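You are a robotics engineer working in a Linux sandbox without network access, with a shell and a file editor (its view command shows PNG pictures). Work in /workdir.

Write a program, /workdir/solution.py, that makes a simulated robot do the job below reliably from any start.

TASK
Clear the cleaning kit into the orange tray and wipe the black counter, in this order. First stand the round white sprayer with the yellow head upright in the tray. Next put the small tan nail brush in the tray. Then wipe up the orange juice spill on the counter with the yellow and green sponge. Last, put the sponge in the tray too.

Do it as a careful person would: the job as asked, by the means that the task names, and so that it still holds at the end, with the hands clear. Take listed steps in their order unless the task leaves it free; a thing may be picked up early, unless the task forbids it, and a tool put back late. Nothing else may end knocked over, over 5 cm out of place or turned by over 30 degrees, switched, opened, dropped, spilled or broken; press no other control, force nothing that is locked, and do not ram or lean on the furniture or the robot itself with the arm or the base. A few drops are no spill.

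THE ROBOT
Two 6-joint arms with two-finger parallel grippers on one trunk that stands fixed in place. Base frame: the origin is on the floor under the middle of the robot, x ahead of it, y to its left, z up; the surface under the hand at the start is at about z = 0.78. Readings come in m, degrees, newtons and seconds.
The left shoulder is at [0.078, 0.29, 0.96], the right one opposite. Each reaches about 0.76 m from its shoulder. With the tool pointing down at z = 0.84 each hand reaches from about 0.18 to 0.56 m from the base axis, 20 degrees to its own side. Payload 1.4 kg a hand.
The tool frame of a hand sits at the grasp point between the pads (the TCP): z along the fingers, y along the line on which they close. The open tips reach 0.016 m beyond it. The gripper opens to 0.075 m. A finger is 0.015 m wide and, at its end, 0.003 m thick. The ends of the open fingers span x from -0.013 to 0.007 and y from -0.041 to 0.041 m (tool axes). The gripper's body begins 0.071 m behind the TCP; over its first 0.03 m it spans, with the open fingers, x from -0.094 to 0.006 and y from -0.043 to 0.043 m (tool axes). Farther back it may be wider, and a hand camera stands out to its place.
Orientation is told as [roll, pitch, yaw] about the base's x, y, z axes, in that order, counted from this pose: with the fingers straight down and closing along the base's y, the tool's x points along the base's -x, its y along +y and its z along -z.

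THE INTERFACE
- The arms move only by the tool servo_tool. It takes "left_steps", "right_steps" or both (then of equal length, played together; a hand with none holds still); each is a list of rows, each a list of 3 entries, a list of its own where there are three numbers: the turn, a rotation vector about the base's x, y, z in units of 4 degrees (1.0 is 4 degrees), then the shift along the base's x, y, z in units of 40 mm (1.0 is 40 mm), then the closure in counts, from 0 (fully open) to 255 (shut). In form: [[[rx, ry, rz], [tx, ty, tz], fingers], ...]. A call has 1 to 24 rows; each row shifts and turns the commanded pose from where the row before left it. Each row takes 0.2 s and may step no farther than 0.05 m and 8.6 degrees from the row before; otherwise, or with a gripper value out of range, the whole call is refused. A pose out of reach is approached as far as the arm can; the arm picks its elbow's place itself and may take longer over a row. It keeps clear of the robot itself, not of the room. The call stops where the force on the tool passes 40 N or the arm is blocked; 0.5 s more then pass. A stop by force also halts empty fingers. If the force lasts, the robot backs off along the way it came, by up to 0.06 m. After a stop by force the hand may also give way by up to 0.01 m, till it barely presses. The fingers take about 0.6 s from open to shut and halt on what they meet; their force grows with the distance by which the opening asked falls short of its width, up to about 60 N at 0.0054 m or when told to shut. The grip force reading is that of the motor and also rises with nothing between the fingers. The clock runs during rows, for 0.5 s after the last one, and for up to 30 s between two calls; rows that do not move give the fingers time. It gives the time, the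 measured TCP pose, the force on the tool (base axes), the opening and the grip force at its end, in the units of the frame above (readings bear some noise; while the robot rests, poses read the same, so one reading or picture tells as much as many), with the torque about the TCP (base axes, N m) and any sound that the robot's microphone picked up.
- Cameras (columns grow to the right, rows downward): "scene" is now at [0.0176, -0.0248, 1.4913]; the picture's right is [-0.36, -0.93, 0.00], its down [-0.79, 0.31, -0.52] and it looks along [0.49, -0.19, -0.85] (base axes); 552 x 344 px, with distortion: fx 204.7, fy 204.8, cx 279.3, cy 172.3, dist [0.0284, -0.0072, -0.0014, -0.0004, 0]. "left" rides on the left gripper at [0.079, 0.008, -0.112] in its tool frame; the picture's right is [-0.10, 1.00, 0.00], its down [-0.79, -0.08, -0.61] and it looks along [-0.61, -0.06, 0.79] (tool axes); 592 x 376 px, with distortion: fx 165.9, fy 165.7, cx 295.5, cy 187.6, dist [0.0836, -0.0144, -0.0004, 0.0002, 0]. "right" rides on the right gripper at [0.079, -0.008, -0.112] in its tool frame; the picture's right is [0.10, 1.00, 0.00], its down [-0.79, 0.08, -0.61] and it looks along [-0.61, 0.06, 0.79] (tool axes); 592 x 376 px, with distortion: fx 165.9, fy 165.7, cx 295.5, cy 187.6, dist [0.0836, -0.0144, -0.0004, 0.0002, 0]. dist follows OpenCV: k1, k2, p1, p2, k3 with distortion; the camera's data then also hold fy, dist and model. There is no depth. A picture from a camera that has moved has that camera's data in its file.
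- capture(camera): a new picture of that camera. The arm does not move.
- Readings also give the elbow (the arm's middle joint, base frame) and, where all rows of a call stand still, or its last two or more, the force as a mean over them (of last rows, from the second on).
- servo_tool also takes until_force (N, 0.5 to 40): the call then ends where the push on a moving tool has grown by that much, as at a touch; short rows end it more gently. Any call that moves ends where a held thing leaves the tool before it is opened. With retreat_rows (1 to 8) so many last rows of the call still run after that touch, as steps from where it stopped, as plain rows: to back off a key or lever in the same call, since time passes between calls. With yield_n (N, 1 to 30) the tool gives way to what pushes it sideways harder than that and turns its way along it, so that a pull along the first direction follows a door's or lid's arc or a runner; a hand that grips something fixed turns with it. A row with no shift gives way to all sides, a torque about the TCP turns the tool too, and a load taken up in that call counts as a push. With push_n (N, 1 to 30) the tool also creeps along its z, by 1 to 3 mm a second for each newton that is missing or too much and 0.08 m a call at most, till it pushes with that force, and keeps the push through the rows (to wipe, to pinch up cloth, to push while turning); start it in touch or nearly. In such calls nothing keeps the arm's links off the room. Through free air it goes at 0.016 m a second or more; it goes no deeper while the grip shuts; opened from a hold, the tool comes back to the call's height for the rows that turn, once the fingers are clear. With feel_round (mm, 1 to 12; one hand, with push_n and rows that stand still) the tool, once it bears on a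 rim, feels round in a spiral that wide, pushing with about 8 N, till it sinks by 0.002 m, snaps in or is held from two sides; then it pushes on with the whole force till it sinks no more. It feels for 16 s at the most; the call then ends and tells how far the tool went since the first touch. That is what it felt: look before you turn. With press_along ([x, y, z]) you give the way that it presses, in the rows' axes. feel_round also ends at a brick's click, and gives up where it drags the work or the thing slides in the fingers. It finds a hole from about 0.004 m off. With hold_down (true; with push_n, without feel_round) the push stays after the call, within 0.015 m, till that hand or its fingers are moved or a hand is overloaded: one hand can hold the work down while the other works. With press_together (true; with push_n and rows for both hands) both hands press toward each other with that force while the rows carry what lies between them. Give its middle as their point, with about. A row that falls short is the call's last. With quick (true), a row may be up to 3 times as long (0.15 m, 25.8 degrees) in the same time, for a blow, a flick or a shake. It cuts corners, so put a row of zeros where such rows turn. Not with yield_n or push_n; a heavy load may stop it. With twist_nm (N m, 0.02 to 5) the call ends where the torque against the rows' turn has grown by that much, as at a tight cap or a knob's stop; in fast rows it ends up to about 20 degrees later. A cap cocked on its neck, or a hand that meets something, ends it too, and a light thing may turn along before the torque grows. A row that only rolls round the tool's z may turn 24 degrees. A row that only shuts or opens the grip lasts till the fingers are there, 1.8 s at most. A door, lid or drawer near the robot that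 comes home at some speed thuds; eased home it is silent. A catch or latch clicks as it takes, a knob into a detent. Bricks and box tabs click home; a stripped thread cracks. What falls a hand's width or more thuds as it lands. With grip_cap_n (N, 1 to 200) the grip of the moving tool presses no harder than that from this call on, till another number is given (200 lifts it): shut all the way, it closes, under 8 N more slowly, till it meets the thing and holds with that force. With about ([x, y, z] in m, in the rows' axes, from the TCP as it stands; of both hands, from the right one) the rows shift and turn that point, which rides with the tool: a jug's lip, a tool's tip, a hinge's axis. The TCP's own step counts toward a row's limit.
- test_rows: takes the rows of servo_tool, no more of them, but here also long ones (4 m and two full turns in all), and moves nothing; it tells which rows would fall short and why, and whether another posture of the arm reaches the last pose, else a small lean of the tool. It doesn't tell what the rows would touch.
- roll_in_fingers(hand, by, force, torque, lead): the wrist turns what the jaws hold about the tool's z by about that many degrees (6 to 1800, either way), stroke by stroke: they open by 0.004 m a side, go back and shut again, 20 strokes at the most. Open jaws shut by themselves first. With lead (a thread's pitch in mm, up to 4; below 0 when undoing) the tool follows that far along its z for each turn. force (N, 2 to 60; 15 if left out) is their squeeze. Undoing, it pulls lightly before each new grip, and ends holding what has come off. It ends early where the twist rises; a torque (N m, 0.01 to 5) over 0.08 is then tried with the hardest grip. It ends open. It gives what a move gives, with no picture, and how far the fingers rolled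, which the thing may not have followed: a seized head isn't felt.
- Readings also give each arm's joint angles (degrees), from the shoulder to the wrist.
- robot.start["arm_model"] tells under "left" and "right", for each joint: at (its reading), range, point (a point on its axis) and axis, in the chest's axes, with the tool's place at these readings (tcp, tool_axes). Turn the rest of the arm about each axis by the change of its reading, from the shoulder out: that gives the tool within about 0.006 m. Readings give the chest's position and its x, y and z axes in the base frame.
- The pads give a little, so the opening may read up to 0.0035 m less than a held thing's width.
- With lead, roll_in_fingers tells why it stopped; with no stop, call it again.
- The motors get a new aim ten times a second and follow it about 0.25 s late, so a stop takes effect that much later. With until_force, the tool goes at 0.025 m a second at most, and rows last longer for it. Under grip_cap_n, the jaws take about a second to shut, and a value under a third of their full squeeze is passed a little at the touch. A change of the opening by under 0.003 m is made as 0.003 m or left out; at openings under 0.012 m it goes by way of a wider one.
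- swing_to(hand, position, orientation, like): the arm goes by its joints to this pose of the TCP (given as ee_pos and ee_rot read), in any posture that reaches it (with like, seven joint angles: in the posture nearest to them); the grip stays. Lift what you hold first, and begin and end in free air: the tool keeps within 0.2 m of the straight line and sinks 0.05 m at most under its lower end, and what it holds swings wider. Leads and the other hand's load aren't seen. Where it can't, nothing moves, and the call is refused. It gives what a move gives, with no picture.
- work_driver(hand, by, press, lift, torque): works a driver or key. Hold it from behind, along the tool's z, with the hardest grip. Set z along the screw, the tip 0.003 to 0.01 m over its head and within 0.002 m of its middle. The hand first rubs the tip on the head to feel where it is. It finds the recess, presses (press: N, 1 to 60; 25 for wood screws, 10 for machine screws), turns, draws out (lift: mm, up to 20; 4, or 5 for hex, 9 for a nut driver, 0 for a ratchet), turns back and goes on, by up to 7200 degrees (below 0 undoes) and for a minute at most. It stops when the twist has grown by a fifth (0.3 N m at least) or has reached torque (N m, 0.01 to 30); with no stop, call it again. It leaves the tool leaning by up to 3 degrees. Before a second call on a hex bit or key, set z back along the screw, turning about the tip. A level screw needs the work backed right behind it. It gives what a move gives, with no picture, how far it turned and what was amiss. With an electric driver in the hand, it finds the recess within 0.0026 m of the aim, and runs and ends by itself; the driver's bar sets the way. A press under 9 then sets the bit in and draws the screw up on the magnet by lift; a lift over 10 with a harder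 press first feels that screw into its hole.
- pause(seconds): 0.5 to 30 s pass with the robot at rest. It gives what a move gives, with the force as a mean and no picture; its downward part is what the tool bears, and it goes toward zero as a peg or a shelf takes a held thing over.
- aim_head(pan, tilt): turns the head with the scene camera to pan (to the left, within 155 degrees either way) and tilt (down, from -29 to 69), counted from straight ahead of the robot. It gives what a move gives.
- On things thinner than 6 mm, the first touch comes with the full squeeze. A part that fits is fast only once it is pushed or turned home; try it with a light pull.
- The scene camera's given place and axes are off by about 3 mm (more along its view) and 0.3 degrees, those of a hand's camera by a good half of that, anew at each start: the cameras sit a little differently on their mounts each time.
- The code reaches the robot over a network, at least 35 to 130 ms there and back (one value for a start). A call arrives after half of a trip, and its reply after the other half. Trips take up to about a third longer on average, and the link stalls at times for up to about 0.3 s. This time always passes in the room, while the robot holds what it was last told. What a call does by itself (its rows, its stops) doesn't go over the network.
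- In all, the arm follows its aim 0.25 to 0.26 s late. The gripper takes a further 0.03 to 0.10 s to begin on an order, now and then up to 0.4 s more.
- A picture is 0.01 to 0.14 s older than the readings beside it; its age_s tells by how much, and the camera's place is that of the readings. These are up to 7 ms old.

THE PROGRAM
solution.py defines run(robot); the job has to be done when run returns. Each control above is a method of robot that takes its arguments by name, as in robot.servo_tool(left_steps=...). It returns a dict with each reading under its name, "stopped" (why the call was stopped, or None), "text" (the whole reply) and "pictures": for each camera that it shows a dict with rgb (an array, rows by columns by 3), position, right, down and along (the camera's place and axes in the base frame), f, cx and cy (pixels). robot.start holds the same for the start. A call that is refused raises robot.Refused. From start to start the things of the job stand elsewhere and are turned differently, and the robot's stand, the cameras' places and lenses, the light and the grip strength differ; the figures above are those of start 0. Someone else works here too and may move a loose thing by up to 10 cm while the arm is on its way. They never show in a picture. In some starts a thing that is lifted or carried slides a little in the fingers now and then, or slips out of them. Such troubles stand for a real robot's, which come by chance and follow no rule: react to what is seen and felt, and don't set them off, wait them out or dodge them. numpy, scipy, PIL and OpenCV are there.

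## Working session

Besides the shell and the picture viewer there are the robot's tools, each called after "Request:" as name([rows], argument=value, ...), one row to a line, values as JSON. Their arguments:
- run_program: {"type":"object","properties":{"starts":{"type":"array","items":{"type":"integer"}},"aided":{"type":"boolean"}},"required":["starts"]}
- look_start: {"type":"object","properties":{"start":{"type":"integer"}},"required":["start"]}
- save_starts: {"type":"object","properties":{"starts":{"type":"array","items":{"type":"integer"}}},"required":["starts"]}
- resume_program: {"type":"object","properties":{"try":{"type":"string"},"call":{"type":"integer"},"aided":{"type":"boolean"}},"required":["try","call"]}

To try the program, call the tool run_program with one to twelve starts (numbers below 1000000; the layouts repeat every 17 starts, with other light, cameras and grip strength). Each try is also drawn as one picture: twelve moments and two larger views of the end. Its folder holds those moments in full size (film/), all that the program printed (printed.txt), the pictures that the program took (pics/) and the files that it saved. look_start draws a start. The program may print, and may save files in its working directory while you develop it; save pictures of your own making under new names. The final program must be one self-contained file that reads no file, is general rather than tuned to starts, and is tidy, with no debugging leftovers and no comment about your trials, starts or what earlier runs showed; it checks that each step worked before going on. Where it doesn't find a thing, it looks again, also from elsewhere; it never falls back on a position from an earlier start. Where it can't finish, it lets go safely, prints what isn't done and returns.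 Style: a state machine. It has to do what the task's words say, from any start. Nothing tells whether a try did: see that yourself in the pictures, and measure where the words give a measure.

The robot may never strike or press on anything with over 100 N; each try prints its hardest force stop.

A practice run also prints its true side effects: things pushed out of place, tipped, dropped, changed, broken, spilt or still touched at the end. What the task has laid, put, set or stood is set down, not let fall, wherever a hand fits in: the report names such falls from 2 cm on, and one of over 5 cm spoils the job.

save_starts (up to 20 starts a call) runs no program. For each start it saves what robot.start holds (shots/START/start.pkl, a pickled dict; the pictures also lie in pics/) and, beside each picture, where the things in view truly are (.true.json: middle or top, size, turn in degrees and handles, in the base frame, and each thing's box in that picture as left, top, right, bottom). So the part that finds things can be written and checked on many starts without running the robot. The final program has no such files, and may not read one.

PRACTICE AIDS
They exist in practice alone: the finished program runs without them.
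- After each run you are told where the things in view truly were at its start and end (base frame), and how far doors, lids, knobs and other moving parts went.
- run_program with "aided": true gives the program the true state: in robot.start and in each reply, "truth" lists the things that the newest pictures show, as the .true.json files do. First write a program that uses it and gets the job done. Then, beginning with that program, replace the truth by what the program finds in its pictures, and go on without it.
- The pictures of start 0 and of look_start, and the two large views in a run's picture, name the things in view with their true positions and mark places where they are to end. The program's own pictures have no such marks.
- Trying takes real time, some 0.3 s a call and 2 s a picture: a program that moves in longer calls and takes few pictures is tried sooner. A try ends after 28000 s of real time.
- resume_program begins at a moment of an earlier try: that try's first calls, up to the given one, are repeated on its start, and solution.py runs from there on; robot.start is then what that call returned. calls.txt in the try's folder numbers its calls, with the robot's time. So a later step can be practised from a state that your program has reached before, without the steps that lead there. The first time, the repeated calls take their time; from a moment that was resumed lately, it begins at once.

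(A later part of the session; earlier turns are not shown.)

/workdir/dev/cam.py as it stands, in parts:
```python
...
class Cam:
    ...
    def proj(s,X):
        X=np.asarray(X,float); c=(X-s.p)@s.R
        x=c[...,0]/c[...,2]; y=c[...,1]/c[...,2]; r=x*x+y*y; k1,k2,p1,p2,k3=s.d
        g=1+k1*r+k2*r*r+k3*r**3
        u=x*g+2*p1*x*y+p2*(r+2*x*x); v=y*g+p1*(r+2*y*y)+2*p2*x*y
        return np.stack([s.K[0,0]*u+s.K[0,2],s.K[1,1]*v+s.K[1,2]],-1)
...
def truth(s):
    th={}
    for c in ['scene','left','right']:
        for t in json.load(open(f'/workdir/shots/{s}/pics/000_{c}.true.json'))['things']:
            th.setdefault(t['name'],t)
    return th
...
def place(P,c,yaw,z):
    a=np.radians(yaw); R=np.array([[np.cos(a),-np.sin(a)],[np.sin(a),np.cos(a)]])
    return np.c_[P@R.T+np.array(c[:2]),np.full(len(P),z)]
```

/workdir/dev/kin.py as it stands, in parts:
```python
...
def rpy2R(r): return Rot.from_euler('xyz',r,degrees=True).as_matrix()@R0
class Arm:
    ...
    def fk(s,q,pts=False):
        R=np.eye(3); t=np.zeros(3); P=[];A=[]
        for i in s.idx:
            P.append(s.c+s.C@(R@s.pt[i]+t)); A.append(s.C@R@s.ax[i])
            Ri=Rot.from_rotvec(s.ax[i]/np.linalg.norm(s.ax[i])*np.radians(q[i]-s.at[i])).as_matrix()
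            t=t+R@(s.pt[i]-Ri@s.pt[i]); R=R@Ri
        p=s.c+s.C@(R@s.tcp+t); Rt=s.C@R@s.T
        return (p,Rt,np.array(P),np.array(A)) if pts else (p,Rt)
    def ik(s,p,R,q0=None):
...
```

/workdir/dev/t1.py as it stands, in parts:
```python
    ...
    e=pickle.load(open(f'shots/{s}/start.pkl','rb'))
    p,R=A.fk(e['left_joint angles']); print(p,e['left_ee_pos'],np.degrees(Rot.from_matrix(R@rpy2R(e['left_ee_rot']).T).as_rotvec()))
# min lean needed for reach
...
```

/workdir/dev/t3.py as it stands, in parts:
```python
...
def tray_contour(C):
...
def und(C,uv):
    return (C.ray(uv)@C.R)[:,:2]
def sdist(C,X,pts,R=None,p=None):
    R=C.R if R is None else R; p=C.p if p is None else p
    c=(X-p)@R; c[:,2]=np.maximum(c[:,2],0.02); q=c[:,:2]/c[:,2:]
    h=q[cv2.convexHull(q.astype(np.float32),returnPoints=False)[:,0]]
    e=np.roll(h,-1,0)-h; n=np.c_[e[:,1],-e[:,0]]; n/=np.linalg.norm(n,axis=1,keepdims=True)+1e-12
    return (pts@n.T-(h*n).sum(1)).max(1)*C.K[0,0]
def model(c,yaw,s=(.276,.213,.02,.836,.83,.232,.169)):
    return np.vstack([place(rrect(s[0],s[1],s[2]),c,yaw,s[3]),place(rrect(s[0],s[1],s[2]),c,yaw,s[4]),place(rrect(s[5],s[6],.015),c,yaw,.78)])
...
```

View /workdir/runs/002_start8/film.png

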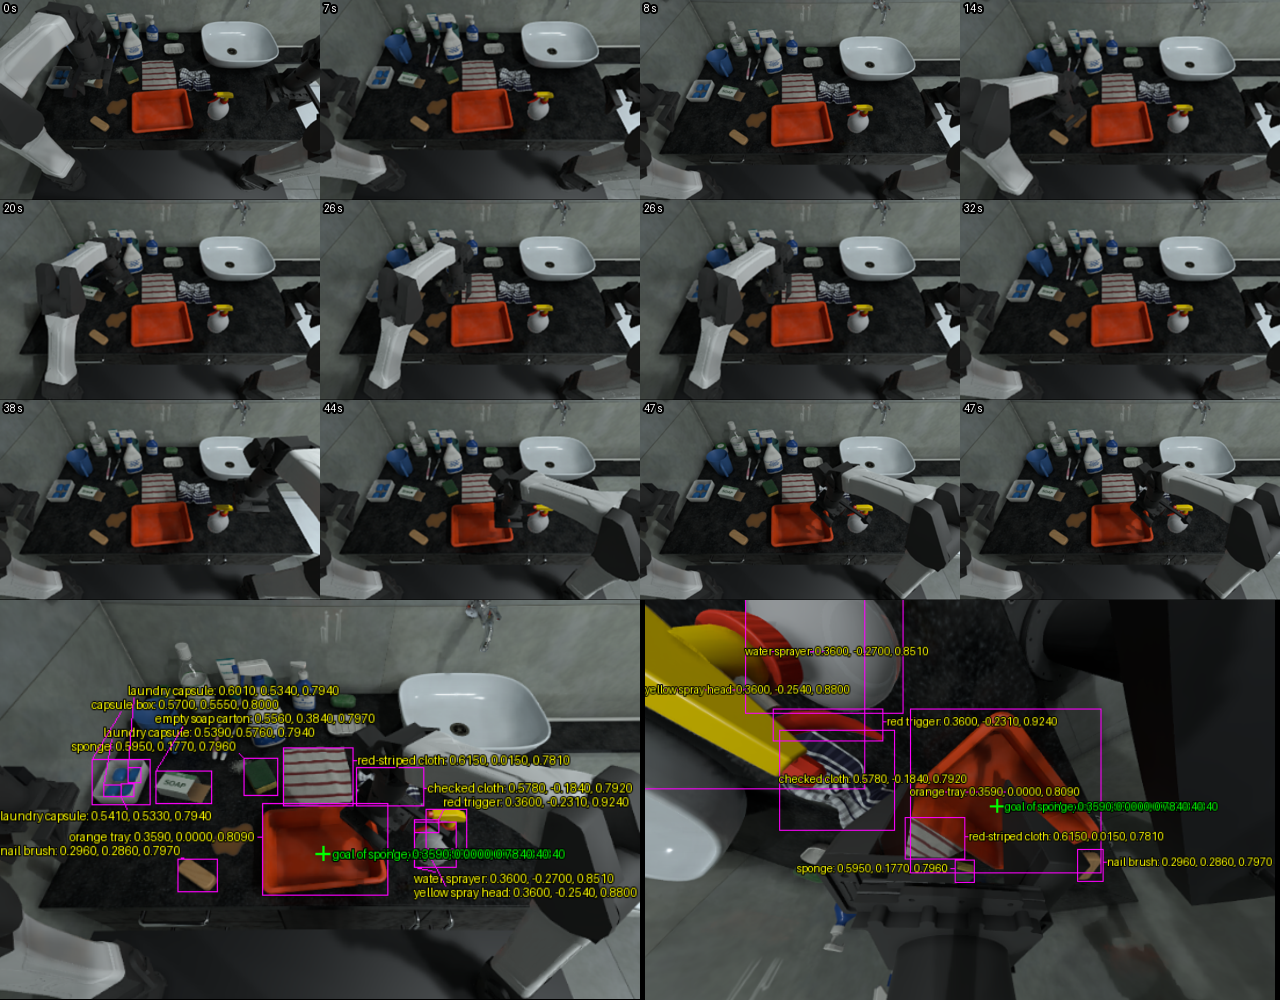

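```bash
cd /workdir && python3 -c "
import cv2, numpy as np, glob
f=sorted(glob.glob('runs/002_start8/pics/0[1-5]*_left.png'))[:12]
ims=[cv2.imread(x) for x in f]
cv2.imwrite('viz/a.png',np.vstack([np.hstack(ims[i*3:i*3+3]) for i in range(4)]))
f=sorted(glob.glob('runs/002_start8/pics/0[1-5]*_right.png'))
ims=[cv2.imread(x) for x in f]; ims.append(ims[0]*0)
cv2.imwrite('viz/b.png',np.vstack([np.hstack(ims[i*3:i*3+3]) for i in range(3)]))
"; cat > dev/t4.py <<'EOF'
import sys; sys.path.insert(0,'dev')
from kin import *
np.set_printoptions(precision=1,suppress=True,linewidth=150)
d=pickle.load(open('shots/0/start.pkl','rb'))
A=Arm(d,'right')
def zmax(xy,R):
    q=None;best=None
    for z in np.arange(0.94,1.15,0.005):
        q,e=A.ik(np.r_[xy,z],R,q)
        if e<5e-4 and q[4]<86 and abs(q[6])<116: best=round(float(z),3)
        elif best: break
    return best
for xy in [(.36,-.27),(.46,-.27),(.56,-.27),(.36,-.05),(.47,-.08),(.47,-.02),(.55,0)]:
    az=np.degrees(np.arctan2(xy[1]+.3,xy[0]-.06))
    print(xy,round(az))
    for yaw in [90,-90+az*.8]:
        print('  ',round(yaw),'side lean',[zmax(xy,rpy2R([0,a,yaw])) for a in (0,10,20,30,40)],'outward',[zmax(xy,Rot.from_rotvec(np.radians(a)*np.array([np.sin(np.radians(az)),-np.cos(np.radians(az)),0])).as_matrix()@rpy2R([0,0,yaw])) for a in (5,10,15,20)])
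EOF
python3 dev/t4.py
```

```text
(0.36, -0.27) 6
   90 side lean [1.02, 1.015, 1.005, 0.995, 0.975] outward [1.045, 1.07, 1.095, 1.12]
   -85 side lean [1.02, 1.02, 1.02, 1.01, 1.0] outward [1.045, 1.07, 1.095, 1.12]
(0.46, -0.27) 4
   90 side lean [0.985, 0.98, 0.97, 0.955, None] outward [1.015, 1.045, 1.075, 1.105]
   -87 side lean [0.99, 0.99, 0.985, 0.98, 0.965] outward [1.02, 1.05, 1.08, 1.11]
(0.56, -0.27) 3
   90 side lean [None, None, None, None, None] outward [None, 0.97, 1.01, 1.045]
   -87 side lean [None, None, None, None, None] outward [None, 0.975, 1.015, 1.05]
(0.36, -0.05) 40
   90 side lean [0.975, None, None, None, None] outward [1.005, 1.035, 1.065, 1.095]
   -58 side lean [0.995, 1.005, 1.01, 1.01, 1.01] outward [1.025, 1.055, 1.085, 1.115]
(0.47, -0.08) 28
   90 side lean [None, None, None, None, None] outward [0.95, 0.99, 1.025, 1.055]
   -67 side lean [0.94, 0.945, 0.95, 0.95, 0.945] outward [0.98, 1.015, 1.05, 1.08]
(0.47, -0.02) 34
   90 side lean [None, None, None, None, None] outward [None, 0.945, 0.985, 1.02]
   -63 side lean [None, None, None, None, None] outward [0.945, 0.985, 1.025, 1.06]
(0.55, 0) 31
   90 side lean [None, None, None, None, None] outward [None, None, None, None]
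   -65 side lean [None, None, None, None, None] outward [None, None, None, 0.95]
```

View /workdir/viz/a.png

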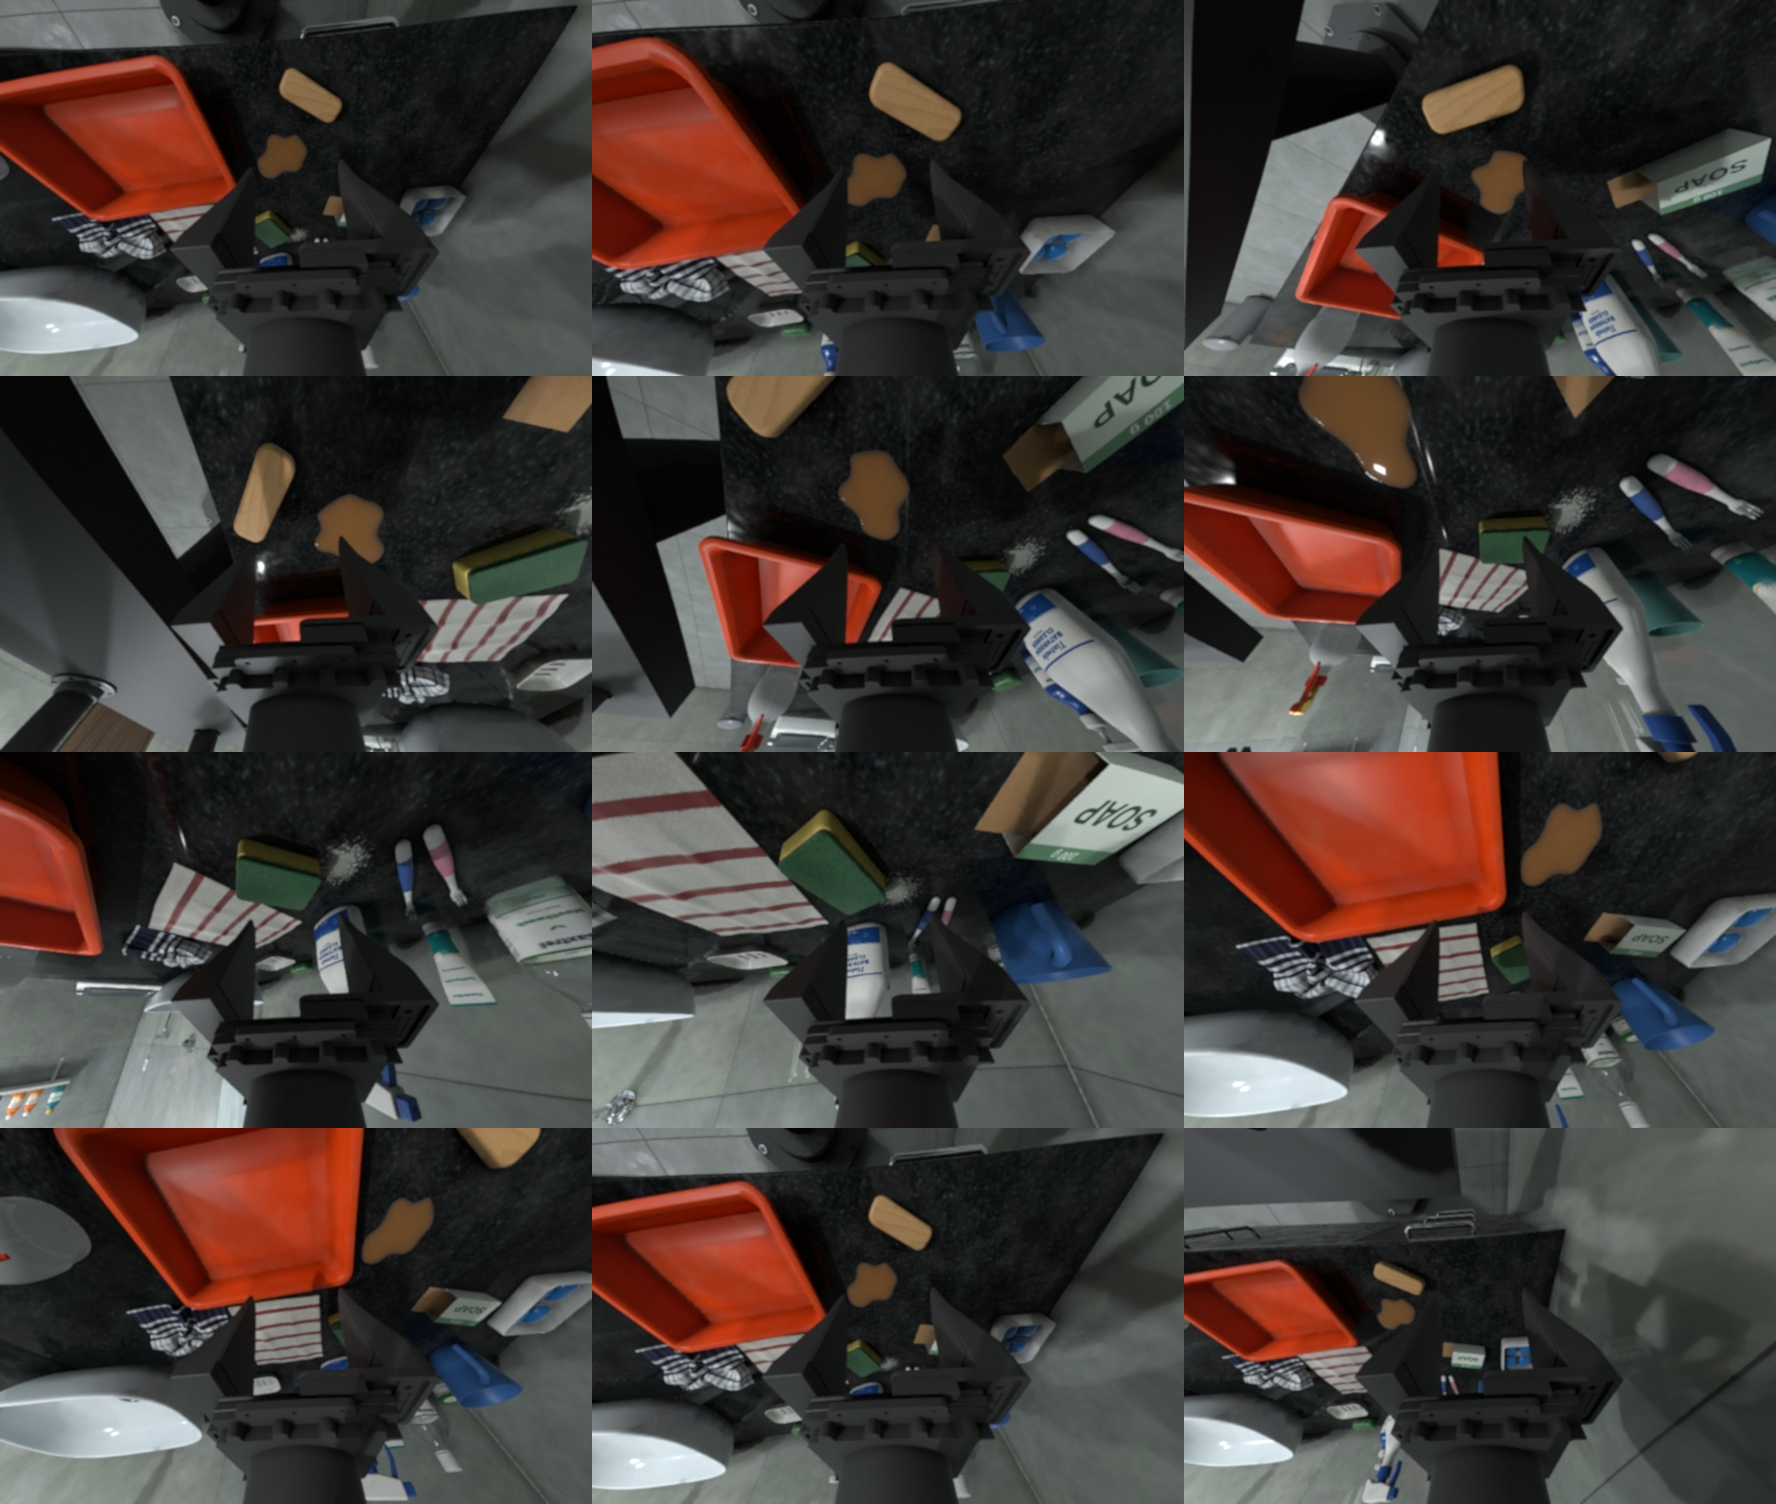

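View /workdir/viz/b.png

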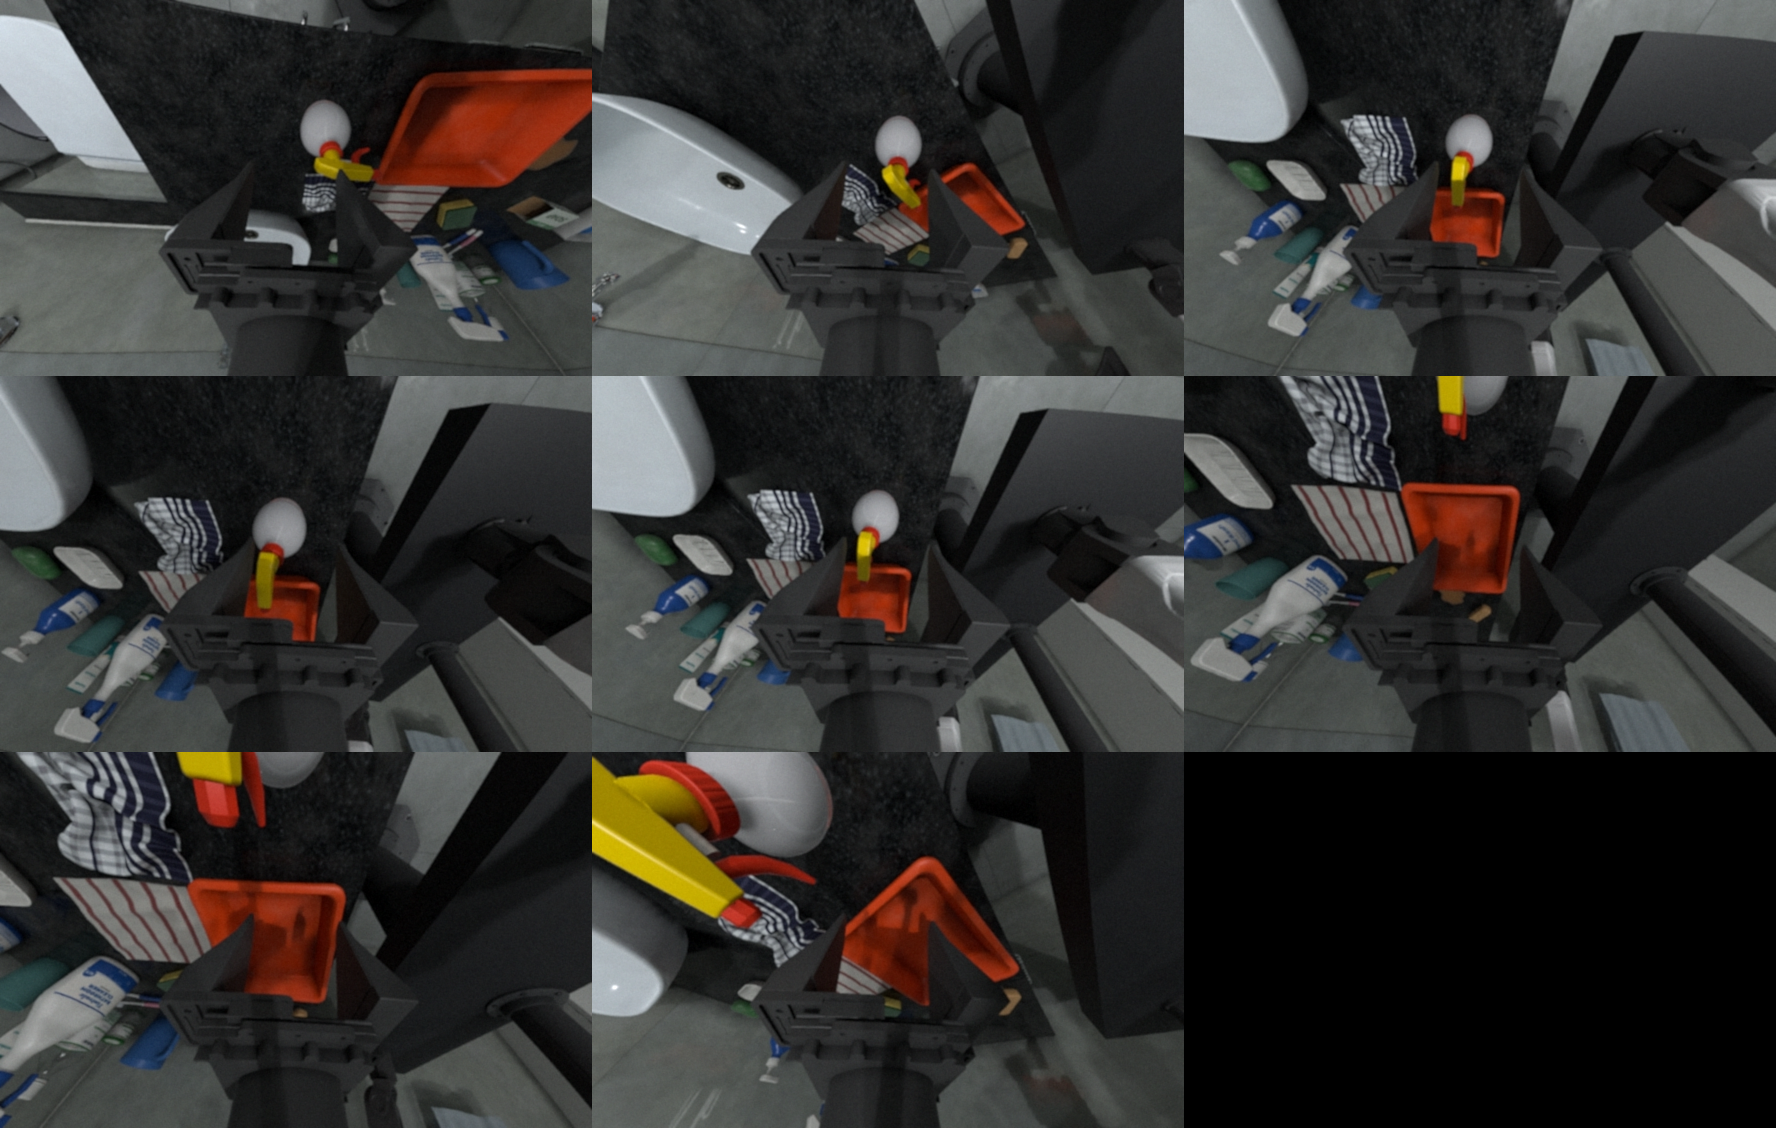

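```bash
cd /workdir && cat > dev/t5.py <<'EOF'
import sys; sys.path.insert(0,'dev')
from t3 import *
from kin import Arm
log=pickle.load(open('runs/002_start8/log.pkl','rb'))
d=pickle.load(open('shots/8/start.pkl','rb')); t=truth(8)['orange tray']; X=model(t['centre'],t['yaw'])
data={'left':[],'right':[]}
for h in data: data[h].append((d,Cam(d['pictures'][h])))
for e in log:
    if e[0]=='go': r=e[4]
    elif e[1]!='scene': data[e[1]].append((r,Cam(e[2]['pictures'][e[1]])))
for h in data:
    A=Arm(d,h); obs=[]
    for r,C in data[h]:
        pts=und(C,tray_contour(C)); tcp=np.array(r[h+'_ee_pos'])
        def pose(x):
            Q=Rot.from_rotvec(np.radians(x[:3])).as_matrix(); return Q@C.R,tcp+Q@(C.p-tcp)+x[3:]/1000
        x=np.zeros(6)
        for f in (8,3,1,.5): x=least_squares(lambda x:np.r_[sdist(C,X,pts,*pose(x))/1,x[3:]/3,x[:3]],x,loss='cauchy',f_scale=f).x
        rr=sdist(C,X,pts,*pose(x))
        p,R,P,Ax=A.fk(r[h+'_joint angles'],True); J=np.vstack([Ax.T,np.cross(Ax,p-P).T*np.pi/180*1000])
        print(h,tcp*100,np.array(r[h+'_ee_rot']).round(),x,'res %.2f in %.2f'%(np.median(abs(rr)),np.mean(abs(rr)<1)),'dq',np.linalg.solve(J,x))
        obs.append((r,C,pts,J,tcp))
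    def res(dq):
        o=[]
        for r,C,pts,J,tcp in obs:
            x=J@dq; Q=Rot.from_rotvec(np.radians(x[:3])).as_matrix()
            o.append(sdist(C,X,pts[::3],Q@C.R,tcp+Q@(C.p-tcp)+x[3:]/1000))
        return o
    dq=np.zeros(6)
    for f in (8,3,1): dq=least_squares(lambda x:np.concatenate(res(x)),dq,loss='cauchy',f_scale=f).x
    print('joint fit',dq,[round(float(np.median(abs(o))),1) for o in res(dq)])
    for r,C,pts,J,tcp in obs: print('   ',J@dq)
EOF
python3 dev/t5.py
```

```text
left [ 32.2  23.1 103.1] [ 0. -1.  0.] [3.2 2.  1.8 3.8 5.7 0.6] res 0.08 in 0.94 dq [ 0.   3.  -3.3  3.   2.7  1.8]
left [32.7 25.  97.3] [ 0. -0.  0.] [2.9 2.3 1.8 3.1 8.5 2.5] res 0.15 in 0.97 dq [-0.5  2.8 -3.5  3.4  2.5  1.2]
left [33.3 24.8 87.6] [-0. -1.  0.] [-0.6 11.5 -0.9 21.7 32.  -0.3] res 0.78 in 0.54 dq [ -7.5  13.6 -15.3  13.   -2.7  -8.4]
left [33.  25.1 87. ] [  0.  -0. -44.] [ 30.5  13.2 -13.3 194.1  82.3 307.8] res 3.05 in 0.32 dq [  -8.3   23.3 -100.9   98.2   25.9  -21.7]
left [33.  25.2 87. ] [ -0.  -0. -90.] [ 10.8  28.  -26.1 125.2   0.  -17.1] res 4.21 in 0.31 dq [ -5.9  48.8 -50.8  32.2   1.3 -32. ]
left [41.8 21.9 89.4] [  1.  -1. -60.] [ 15.3  10.7 -12.1 155.5  24.7  92.3] res 4.03 in 0.32 dq [ -4.4  39.4 -78.3  53.8  11.1 -16.7]
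left [51.9 22.  89.5] [  1. -16. -60.] [  0.5  -1.2   6.2 -20.7  72.1  10.4] res 5.52 in 0.35 dq [ -8.  -10.4  15.3  -5.6   0.4  -2. ]
left [58.  21.9 89.8] [  1. -31. -41.] [ 2.1  5.   3.  -1.4 51.3  0.3] res 0.41 in 0.60 dq [-5.2  3.5 -7.8 10.3  0.4 -2.8]Traceback (most recent call last):
  File "/workdir/dev/t5.py", line 14, in <module>
    pts=und(C,tray_contour(C)); tcp=np.array(r[h+'_ee_pos'])
              ~~~~~~~~~~~~^^^
  File "/workdir/dev/t3.py", line 10, in tray_contour
    n,l,st,_=cv2.connectedComponentsWithStats(m); k=1+st[1:,4].argmax()
                                                      ~~~~~~~~~~~~~~~^^
ValueError: attempt to get argmax of an empty sequence
```

```bash
cd /workdir && cat > dev/t6.py <<'EOF'
import sys; sys.path.insert(0,'dev')
from t3 import *
for s in [8,6,9]:
  d=pickle.load(open(f'shots/{s}/start.pkl','rb'))
  for c in ['scene','left']:
    C=Cam(d['pictures'][c])
    for t in json.load(open(f'shots/{s}/pics/000_{c}.true.json'))['things']:
        if 'box' in t and 'foot_top_z' in t:
            L,W,H=t['size']; P=np.array([[L,W],[-L,W],[-L,-W],[L,-W]])/2
            X=np.vstack([place(P,t['centre'],t['yaw'],z) for z in t['foot_top_z']]); u=C.proj(X)
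            print(s,c,t['name'],t['box'],np.r_[u.min(0),u.max(0)])
EOF
python3 dev/t6.py
```

```text
8 scene water sprayer [358, 170, 395, 207] [355.7 157.3 413.4 211.3]
8 scene nail brush [155, 200, 189, 227] [154.3 199.2 194.  231.9]
8 scene yellow spray head [368, 159, 402, 192] [353.1 155.7 411.  201.1]
8 scene orange tray [227, 152, 333, 230] [228.5 151.8 338.1 238.1]
8 scene empty soap carton [145, 136, 178, 152] [134.8 124.4 183.8 153.7]
8 scene laundry capsule [104, 136, 114, 146] [102.  134.7 121.  151.3]
8 left water sprayer [-14, 128, 53, 190] [-92.4 121.5  98.9 208.6]
8 left nail brush [290, 69, 342, 115] [295.9  60.5 355.4 114. ]
8 left orange tray [18, 53, 250, 203] [ 38.2  55.7 267.2 198.9]
8 left empty soap carton [325, 183, 375, 210] [332.7 179.6 390.2 209.8]
8 left laundry capsule [402, 183, 416, 195] [408.3 174.5 434.7 195.8]
6 scene water sprayer [383, 185, 424, 223] [380.6 169.1 440.6 230.9]
6 scene nail brush [200, 177, 224, 209] [200.1 176.  228.5 213.2]
6 scene yellow spray head [398, 171, 435, 207] [377.3 166.3 442.  218.8]
6 scene orange tray [243, 152, 349, 231] [242.5 150.6 351.6 239.3]
6 scene empty soap carton [215, 117, 224, 129] [186.5  98.3 228.7 129.9]
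6 scene laundry capsule [159, 103, 170, 111] [157.9 101.4 175.2 116.8]
6 left water sprayer [-14, 141, 79, 202] [-95.8 145.7  98.6 239.5]
6 left nail brush [292, 60, 317, 131] [288.9  62.6 314.9 134.3]
6 left yellow spray head [-14, 165, 43, 192] [-100.1  160.    90.2  253.2]
6 left orange tray [31, 53, 266, 205] [ 24.3  61.2 271.3 213.4]
6 left empty soap carton [335, 200, 342, 213] [336.2 198.1 395.8 228.7]
6 left laundry capsule [420, 202, 435, 213] [414.1 194.2 441.8 215.3]
9 scene water sprayer [318, 140, 348, 172] [312.6 125.  356.5 175.5]
9 scene nail brush [145, 187, 179, 213] [142.3 185.  181.7 215.3]
9 scene yellow spray head [321, 128, 351, 160] [310.5 123.3 352.2 167.6]
9 scene orange tray [200, 131, 294, 202] [199.2 128.9 293.9 206.8]
9 scene empty soap carton [134, 130, 157, 145] [109.  120.7 156.1 144.6]
9 left water sprayer [2, 130, 109, 186] [-62.6 121.7 125.5 205.7]
9 left nail brush [313, 61, 370, 114] [312.   53.1 376.3 115. ]
9 left yellow spray head [-14, 152, 77, 209] [-76.  136.2 119.  214.2]
9 left orange tray [93, 72, 284, 198] [ 84.1  70.6 287.2 196.8]
9 left empty soap carton [363, 182, 411, 209] [350.8 180.  412.5 211.1]
```

```bash
cd /workdir && cat > dev/base0.py <<'EOF'
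import numpy as np, pickle, time
from scipy.spatial.transform import Rotation as Rot
R0=np.diag([-1.,1,-1])
def rpy2R(r): return Rot.from_euler('xyz',r,degrees=True).as_matrix()@R0
def rv(v): return Rot.from_rotvec(v).as_matrix()
class Arm:
    def __init__(s,start,h):
        m=start['arm_model'][h]
        s.at=np.array(m['at']); s.rng=np.array(m['range']); s.pt=np.array(m['point']); s.ax=np.array(m['axis'])
        s.tcp=np.array(m['tcp']); s.T=np.array(m['tool_axes']).T
        s.c=np.array(start['chest position']); s.C=np.array(start['chest axes']).T
        s.idx=[0,1,3,4,5,6]
    def fk(s,q,pts=False):
        R=np.eye(3); t=np.zeros(3); P=[];A=[]
        for i in s.idx:
            P.append(s.c+s.C@(R@s.pt[i]+t)); A.append(s.C@R@s.ax[i])
            Ri=Rot.from_rotvec(s.ax[i]/np.linalg.norm(s.ax[i])*np.radians(q[i]-s.at[i])).as_matrix()
            t=t+R@(s.pt[i]-Ri@s.pt[i]); R=R@Ri
        p=s.c+s.C@(R@s.tcp+t); Rt=s.C@R@s.T
        return (p,Rt,np.array(P),np.array(A)) if pts else (p,Rt)
    def ik(s,p,R,q0=None):
        q=np.array(s.at if q0 is None else q0,float)
        for it in range(60):
            pp,RR,P,A=s.fk(q,True)
            e=np.r_[p-pp,0.2*Rot.from_matrix(R@RR.T).as_rotvec()]
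            if np.linalg.norm(e)<2e-4: break
            J=np.vstack([np.cross(A,pp-P).T,0.2*A.T])
            dq=J.T@np.linalg.solve(J@J.T+1e-4*np.eye(6),e)
            dq*=min(1,0.4/np.abs(dq).max())
            q[s.idx]+=np.degrees(dq); q=np.clip(q,s.rng[:,0],s.rng[:,1])
        return q,np.linalg.norm(e)
class Bot:
    def __init__(s,robot):
        s.robot=robot; s.last=robot.start; s.log=[('start',robot.start)]
        s.arm={h:Arm(robot.start,h) for h in('left','right')}
        s.q={h:np.array(s.last[h+'_joint angles'],float) for h in s.arm}
        s.cmd={h:(np.array(s.last[h+'_ee_pos']),rpy2R(s.last[h+'_ee_rot'])) for h in s.arm}
        s.g={h:0 for h in s.arm}
    def go(s,h,p,R,g=None,cap=(),joint=True,step=.03,**kw):
        if np.ndim(R)==1: R=rpy2R(R)
        p=np.array(p,float); A=s.arm[h]
        if g is not None: s.g[h]=g
        q,e=A.ik(p,R,s.q[h])
        if e>1e-3: print('UNREACHABLE',h,p,q.round(),e); return None
        p0,Ra=s.cmd[h]; dr=Rot.from_matrix(R@Ra.T).as_rotvec()
        n=int(max(1,np.ceil(np.linalg.norm(p-p0)/step),np.ceil(np.degrees(np.linalg.norm(dr))/6),np.ceil(abs(q-s.q[h]).max()/7) if joint else 1))
        rows=[]; pa,Rb=p0,Ra
        for k in range(1,n+1):
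            pb,Rc=A.fk(s.q[h]+(q-s.q[h])*k/n) if joint else (p0+(p-p0)*k/n,rv(dr*k/n)@Ra)
            rows.append([list(np.degrees(Rot.from_matrix(Rc@Rb.T).as_rotvec())/4),list((pb-pa)/.04),s.g[h]]); pa,Rb=pb,Rc
        s.cmd[h]=(pa,Rb); s.q[h]=q
        for i in range(0,n,24):
            r=s.robot.servo_tool(**{h+'_steps':rows[i:i+24]},**kw)
        s.last=r
        extra=[l for l in r['text'].split('\n') if not any(l.startswith(k) for k in('time_s','left_','right_','chest','head')) and 'joints allow' not in l]
        print(h,p.round(3),'t',r['time_s'],'err',np.round((np.array(r[h+'_ee_pos'])-p)*1000,1),np.degrees(Rot.from_matrix(rpy2R(r[h+'_ee_rot'])@R.T).as_rotvec()).round(1),'F',r[h+'_wrist_force'],r[h+'_opening'],r[h+'_grip_force'],r['stopped'],extra)
        for c in cap: s.cap(c)
        return r
    def cap(s,c):
        q=s.robot.capture(camera=c); s.log.append(('cap',c,s.last,q)); return q
    def save(s): pickle.dump(s.log,open('log.pkl','wb'))
EOF
cp dev/base0.py solution.py; cat >> solution.py <<'EOF'
def run(robot):
    b=Bot(robot)
    b.go('right',[.25,-.45,1.02],[0,0,0])
    b.go('left',[.24,.46,1.02],[0,0,0])
    b.last=robot.aim_head(pan=0,tilt=55); b.cap('scene')
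    # fingers against the tray
    b.go('left',[.36,.03,.96],[0,-10,-30],cap=['left','scene'])
    for g in (128,255,0):
        b.go('left',[.36,.03,.96],[0,-10,-30],g=g); b.last=robot.pause(seconds=1); b.cap('left')
    # side profiles
    for o in ([0,-70,-60],):
        R=rpy2R(o)
        for roll in (0,-45,-90,-135,45,90):
            b.go('left',[.34,-.02,1.08],R@rv([0,0,np.radians(roll)]),cap=['scene','right'])
    b.go('left',[.34,-.02,1.08],R)
    b.go('left',[.33,.2,1.0],[0,0,0],cap=['left'])
    for p,o in [([.33,.2,1.0],[0,0,-60]),([.33,.2,1.0],[0,0,-110]),([.33,.2,1.0],[0,0,60]),([.4,.25,.9],[0,0,30]),([.4,.25,.9],[0,0,-30]),([.4,.25,.86],[0,0,-130+20]),([.5,.22,.9],[0,-10,-60]),([.58,.2,.88],[0,-25,-20]),([.65,.2,.88],[0,-40,-10]),([.45,.05,.92],[0,-12,-30]),([.45,.05,.92],[0,0,-110]),([.3,.3,.9],[0,0,0]),([.33,.2,1.0],[0,0,0]),([.24,.46,1.02],[0,0,0])]:
        b.go('left',p,o,cap=['left'])
    for p,o in [([.33,-.38,1.0],[0,0,0]),([.33,-.38,1.0],[0,-25,45]),([.36,-.38,.99],[0,-25,90]),([.36,-.33,.97],[0,-25,90]),([.36,-.38,.99],[0,-25,90]),([.36,-.36,1.03],[0,-25,45]),([.36,-.25,1.04],[0,-30,0]),([.32,-.23,1.02],[0,-50,0]),([.36,-.25,1.04],[0,-30,0]),([.36,-.1,1.04],[0,-25,35]),([.40,-.03,.98],[0,-25,35]),([.34,-.08,1.0],[0,-10,0])]:
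        b.go('right',p,o,cap=['right'])
    b.cap('scene')
    b.save()
EOF
```

```text
(no output)
```

Request:
run_program(starts=[9], aided=true)

```text
start 9: the program ran to its end; ended at 102 s after 84 calls; force stops 0; side effects: sponge was laid on the spill, not wiped over it; picture: runs/003_start9/film.png
truly, at the start (base frame, m): water sprayer middle [0.36, -0.22, 0.851], turned -90.0 degrees; tray top [0.367, 0.055, 0.784], turned -89.0 degrees; nail brush middle [0.291, 0.315, 0.797], turned 119.0 degrees; sponge middle [0.566, 0.27, 0.796]; yellow spray head middle [0.36, -0.204, 0.88], turned -90.0 degrees; red trigger middle [0.36, -0.181, 0.924], turned to -0.0 degrees (shut 0.0, open 20.0); orange tray middle [0.367, 0.055, 0.809], turned -89.0 degrees; empty soap carton middle [0.556, 0.434, 0.797], turned -104.0 degrees; red-striped cloth middle [0.615, 0.065, 0.781], its own corners [[0.504, 0.154, 0.782], [0.515, -0.039, 0.782], [0.725, -0.02, 0.781], [0.712, 0.17, 0.782]], 97% lying open; bathroom cleaner trigger middle [0.743, 0.254, 1.005], turned to -0.0 degrees (shut 0.0, open 20.0); checked cloth middle [0.578, -0.134, 0.792], its own corners [[0.625, -0.073, 0.781], [0.501, -0.045, 0.781], [0.506, -0.231, 0.781], [0.618, -0.193, 0.781]], 52% lying open
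truly, at the end (base frame, m): water sprayer middle [0.36, -0.22, 0.851], turned -90.0 degrees; tray top [0.367, 0.055, 0.784], turned -89.0 degrees; nail brush middle [0.291, 0.315, 0.797], turned 119.0 degrees; sponge middle [0.566, 0.27, 0.796]; red trigger middle [0.36, -0.181, 0.924], turned to -0.0 degrees (shut 0.0, open 20.0); yellow spray head middle [0.36, -0.204, 0.88], turned -90.0 degrees; orange tray middle [0.367, 0.055, 0.809], turned -89.0 degrees; checked cloth middle [0.578, -0.134, 0.792], its own corners [[0.625, -0.073, 0.781], [0.501, -0.045, 0.781], [0.506, -0.231, 0.781], [0.618, -0.193, 0.781]], 52% lying open; red-striped cloth middle [0.615, 0.065, 0.781], its own corners [[0.504, 0.154, 0.782], [0.515, -0.039, 0.782], [0.725, -0.02, 0.781], [0.712, 0.17, 0.782]], 97% lying open; empty soap carton middle [0.556, 0.434, 0.797], turned -104.0 degrees; laundry capsule middle [0.541, 0.583, 0.794], turned 4.0 degrees; laundry capsule middle [0.539, 0.626, 0.794], turned -2.0 degrees; capsule box middle [0.57, 0.605, 0.8], turned -90.0 degrees; laundry capsule middle [0.601, 0.584, 0.794], turned -4.0 degrees; top counter drawer middle [0.454, 0.415, 0.63], slid to 0.0 (shut 0.0, open 0.42)
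truly, parts that move: red trigger turns from 0 (shut) to 20 (open) degrees: -0 at the start, -0 to -0 on the way, -0 at the end; bathroom cleaner trigger turns from 0 (shut) to 20 (open) degrees: -0 at the start, -0 to -0 on the way, -0 at the end; top counter drawer slides from 0 (shut) to 420 (open) mm: 0 at the start, 0 to 0 on the way, 0 at the end; soap dispenser pump slides from 0 (shut) to 13 (open) mm: -0 at the start, -0 to -0 on the way, -0 at the end
6 -0.5 -0.5] [ 0.2  0.3 -0.7] F [-7.2, -0.5, -3.8] 0.075 0.0 None []
left [0.4  0.25 0.9 ] t 54.5 err [-2.7 -0.8  1.9] [ 0.2  0.4 -0.2] F [-5.5, -1.0, -0.1] 0.075 0.0 None []
left [0.4  0.25 0.9 ] t 57.5 err [-1.3  1.4  1.7] [ 0.1 -0.2  0.7] F [-5.4, 1.7, -0.8] 0.075 0.2 None []
left [0.4  0.25 0.86] t 60.9 err [-0.4  0.8 -3.1] [0.3 0.8 0.6] F [5.2, -1.0, -1.3] 0.075 0.0 None []
left [0.5  0.22 0.9 ] t 63.4 err [-0.8 -0.7  4. ] [ 0.4 -0.5 -0.4] F [-8.0, 1.4, -1.9] 0.075 0.0 None []
left [0.58 0.2  0.88] t 65.7 err [-1.3 -3.8  4.1] [-0.2 -0.3 -0.8] F [-3.3, 0.8, -0.7] 0.075 0.1 None []
left [0.65 0.2  0.88] t 67.2 err [-1.1 -4.2  4.7] [ 0.1 -0.1 -0.8] F [5.7, -0.4, 2.0] 0.075 0.0 None []
left [0.45 0.05 0.92] t 69.6 err [-1.2  0.5 -7.6] [ 0.6  0.8 -0.3] F [6.4, -4.0, 0.2] 0.075 0.1 None []
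left [0.45 0.05 0.92] t 73.1 err [0.3 1.7 3.6] [-0.1 -0.5  0.5] F [-5.5, 5.2, -2.8] 0.075 0.1 None []
left [0.3 0.3 0.9] t 77.6 err [ 0.5  0.6 -0.7] [ 0.6  0.3 -0.5] F [4.2, -0.4, -0.7] 0.075 0.0 None []
left [0.33 0.2  1.  ] t 79.3 err [-0.5  1.7 -0.5] [ 0.3 -0.3  0. ] F [-6.5, 3.1, -3.4] 0.075 0.0 None []
left [0.24 0.46 1.02] t 81.9 err [ 2.3  2.6 -0.4] [0.7 0.2 0.2] F [3.2, 0.2, 0.5] 0.075 0.1 None []
right [ 0.33 -0.38  1.  ] t 83.4 err [-3.8 -1.3  0.6] [-0.   0.2  0.2] F [-0.8, -1.6, -0.8] 0.075 0.1 None []
right [ 0.33 -0.38  1.  ] t 85.9 err [ 1.1 -0.7 -0.1] [-0.2  0.3  0. ] F [1.9, -0.4, 2.0] 0.075 0.1 None []
UNREACHABLE right [ 0.36 -0.38  0.99] [ -20.   13.    0.   87.   88.   67. -112.] 0.004546424824130949
right [ 0.36 -0.33  0.97] t 88.2 err [-1.8 -2.2 -0.5] [-0.4  0.1 -0.6] F [2.5, -0.9, 0.4] 0.075 0.1 None []
UNREACHABLE right [ 0.36 -0.38  0.99] [ -20.   13.    0.   87.   88.   67. -112.] 0.0045464248241307275
right [ 0.36 -0.36  1.03] t 90.5 err [-0.1  1.5 -3.3] [0.4 0.6 0.6] F [-2.8, 2.3, -3.4] 0.075 0.0 None []
right [ 0.36 -0.25  1.04] t 93.1 err [ 0.   0.1 -0.6] [-0.1  0.4  0.3] F [2.8, -0.4, 2.5] 0.075 0.0 None []
right [ 0.32 -0.23  1.02] t 94.8 err [ 0.9 -0.5  0.6] [0.3 0.1 0.3] F [2.5, -1.0, 3.0] 0.075 0.1 None []
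right [ 0.36 -0.25  1.04] t 96.6 err [ 0.6 -0.2 -1.2] [-0.1 -0.2 -0.2] F [-3.2, -1.4, -4.5] 0.075 0.1 None []
right [ 0.36 -0.1   1.04] t 98.5 err [-1.5 -0.5 -0.1] [ 0.2 -0.4 -0.6] F [-2.6, -4.1, -3.2] 0.075 0.0 None []
right [ 0.4  -0.03  0.98] t 99.9 err [-3.3 -2.1  0.2] [-0.1  0.5  0.2] F [-4.2, -3.9, -2.6] 0.075 0.1 None []
right [ 0.34 -0.08  1.  ] t 102.0 err [-1.9  2.2 -6.2] [-0.4  0.8  0.4] F [1.6, 1.9, -0.8] 0.075 0.1 None []
```

```bash
cd /workdir && head -16 runs/003_start9/printed.txt | cut -c1-260; cat > dev/t7.py <<'EOF'
import sys; sys.path.insert(0,'dev')
from cam import *
from kin import rpy2R
log=pickle.load(open('runs/003_start9/log.pkl','rb'))
ims=[]
for i,e in enumerate(log):
    if e[0]!='cap': continue
    if e[1]=='scene' and 6<i<19:
        C=Cam(e[3]['pictures']['scene']); r=e[2]; p=np.array(r['left_ee_pos']); R=rpy2R(r['left_ee_rot'])
        # resample on the plane through the tool axis that faces the camera
        v=C.p-(p-0.1*R[:,2]); vt=R.T@v; print(i,vt/np.linalg.norm(vt))
        ax=0 if abs(vt[1])>abs(vt[0]) else 1
        a,z=np.meshgrid(np.arange(-.14,.14,.0005),np.arange(-.24,.04,.0005))
        T=np.zeros(a.shape+(3,)); T[...,ax]=a; T[...,2]=z
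        if ax==1: T[...,0]=-.044*np.clip(-z/.07,0,1)*0
        u=C.proj(p+T@R.T).astype(np.float32)
        im=cv2.remap(C.rgb[:,:,::-1],u[...,0],u[...,1],cv2.INTER_CUBIC); im=(255*np.clip(im/160.,0,1)**.7).astype(np.uint8)
        for k in range(0,560,40):
            for l in range(0,560,40): cv2.circle(im,(k,l),1,(0,255,0),-1)
        cv2.circle(im,(280,480),4,(255,255,0),1); cv2.putText(im,f'{i} '+'xy'[ax],(5,20),0,.7,(0,255,255),2)
        ims.append(im)
while len(ims)<6: ims.append(ims[0]*0)
cv2.imwrite('viz/a.png',np.vstack([np.hstack(ims[:3]),np.hstack(ims[3:6])]))
ims=[(255*np.clip(cv2.resize(log[i][3]['pictures']['left']['rgb'][140:376,150:470,::-1],None,fx=3,fy=3,interpolation=cv2.INTER_CUBIC)/160.,0,1)**.7).astype(np.uint8) for i in (2,4,5,6)]
cv2.imwrite('viz/b.png',np.vstack([np.hstack(ims[:2]),np.hstack(ims[2:])]))
print([(i,e[1]) for i,e in enumerate(log) if e[0]=='cap'])
print([log[i][2]['left_opening'] for i in (2,4,5,6)])
EOF
python3 dev/t7.py
```

```text
right [ 0.25 -0.45  1.02] t 1.2 err [ 1.1 -0.4 -5.7] [-0.1  0.7  0.1] F [1.2, 0.0, -0.8] 0.075 0.0 None []
left [0.24 0.46 1.02] t 3.6 err [ 1.2  0.8 -0.3] [-0.1  0.4  0.2] F [4.0, 2.1, 2.6] 0.075 0.1 None []
left [0.36 0.03 0.96] t 8.6 err [-1.7  1.6  1.1] [-0.1  0.3 -0.3] F [-3.8, 3.2, -0.7] 0.075 0.0 None []
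left [0.36 0.03 0.96] t 9.8 err [-0.8  0.   1. ] [-0.3 -0.2 -0.2] F [0.6, 0.3, 0.5] 0.037 0.1 None []
left [0.36 0.03 0.96] t 12.4 err [-1.  -0.1  0.7] [-0.1 -0.  -0.3] F [-3.5, 3.1, -1.5] 0.0 45.3 None []
left [0.36 0.03 0.96] t 15.7 err [-0.9  0.   1. ] [-0.2  0.  -0.2] F [-0.8, 0.6, -0.6] 0.075 0.0 None []
left [ 0.34 -0.02  1.08] t 20.4 err [ 2.1  0.8 -0.6] [0.2 0.4 0.4] F [3.3, -2.4, 2.9] 0.075 0.1 None []
left [ 0.34 -0.02  1.08] t 22.7 err [-0.7 -0.6  4.1] [ 0.  -0.8 -0.1] F [0.3, -2.3, 2.6] 0.075 0.2 None []
left [ 0.34 -0.02  1.08] t 25.1 err [-0.5 -0.7  2.9] [ 0.  -0.7 -0. ] F [0.9, -1.8, 1.9] 0.075 0.0 None []
UNREACHABLE left [ 0.34 -0.02  1.08] [ 36. -11.   0. 135. -11.  67. 118.] 0.029125402531066453
left [ 0.34 -0.02  1.08] t 30.5 err [-0.1 -0.7 -6.8] [0.3 0.9 0.2] F [2.2, -0.1, -0.4] 0.075 0.2 None []
left [ 0.34 -0.02  1.08] t 32.8 err [ 1.4 -1.9 -1.2] [-0.   0.7 -0. ] F [4.0, -1.4, 1.5] 0.075 0.1 None []
left [ 0.34 -0.02  1.08] t 36.8 err [-1.2  0.  -0.9] [ 0.3 -0.5  0.1] F [-3.2, 0.5, -3.3] 0.075 0.2 None []
left [0.33 0.2  1.  ] t 40.4 err [-1.7 -1.3  1.2] [-0.2  0.  -0.6] F [-3.8, 0.0, -1.6] 0.075 0.1 None []
left [0.33 0.2  1.  ] t 43.0 err [ 1.6  0.  -1.5] [0.2 0.2 0.3] F [3.1, -0.6, 0.5] 0.075 0.0 None []
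left [0.33 0.2  1.  ] t 45.5 err [ 0.4 -0.2 -1. ] [0.2 0.2 0.6] F [2.1, -0.7, 1.9] 0.075 0.1 None []
7 [-0.69631496 -0.56159278 -0.44694409]
9 [-0.11468261 -0.89250714 -0.4362097 ]
11 [ 0.54965284 -0.71138494 -0.43796487]
13 [-0.88822651  0.09696255 -0.44905671]
15 [-0.56574302  0.69444228 -0.44461755]
[(1, 'scene'), (2, 'left'), (3, 'scene'), (4, 'left'), (5, 'left'), (6, 'left'), (7, 'scene'), (8, 'right'), (9, 'scene'), (10, 'right'), (11, 'scene'), (12, 'right'), (13, 'scene'), (14, 'right'), (15, 'scene'), (16, 'right'), (17, 'left'), (18, 'left'), (19, 'left'), (20, 'left'), (21, 'left'), (22, 'left'), (23, 'left'), (24, 'left'), (25, 'left'), (26, 'left'), (27, 'left'), (28, 'left'), (29, 'left'), (30, 'left'), (31, 'left'), (32, 'right'), (33, 'right'), (34, 'right'), (35, 'right'), (36, 'right'), (37, 'right'), (38, 'right'), (39, 'right'), (40, 'right'), (41, 'right'), (42, 'scene')]
[0.075, 0.037, 0.0, 0.075]
```

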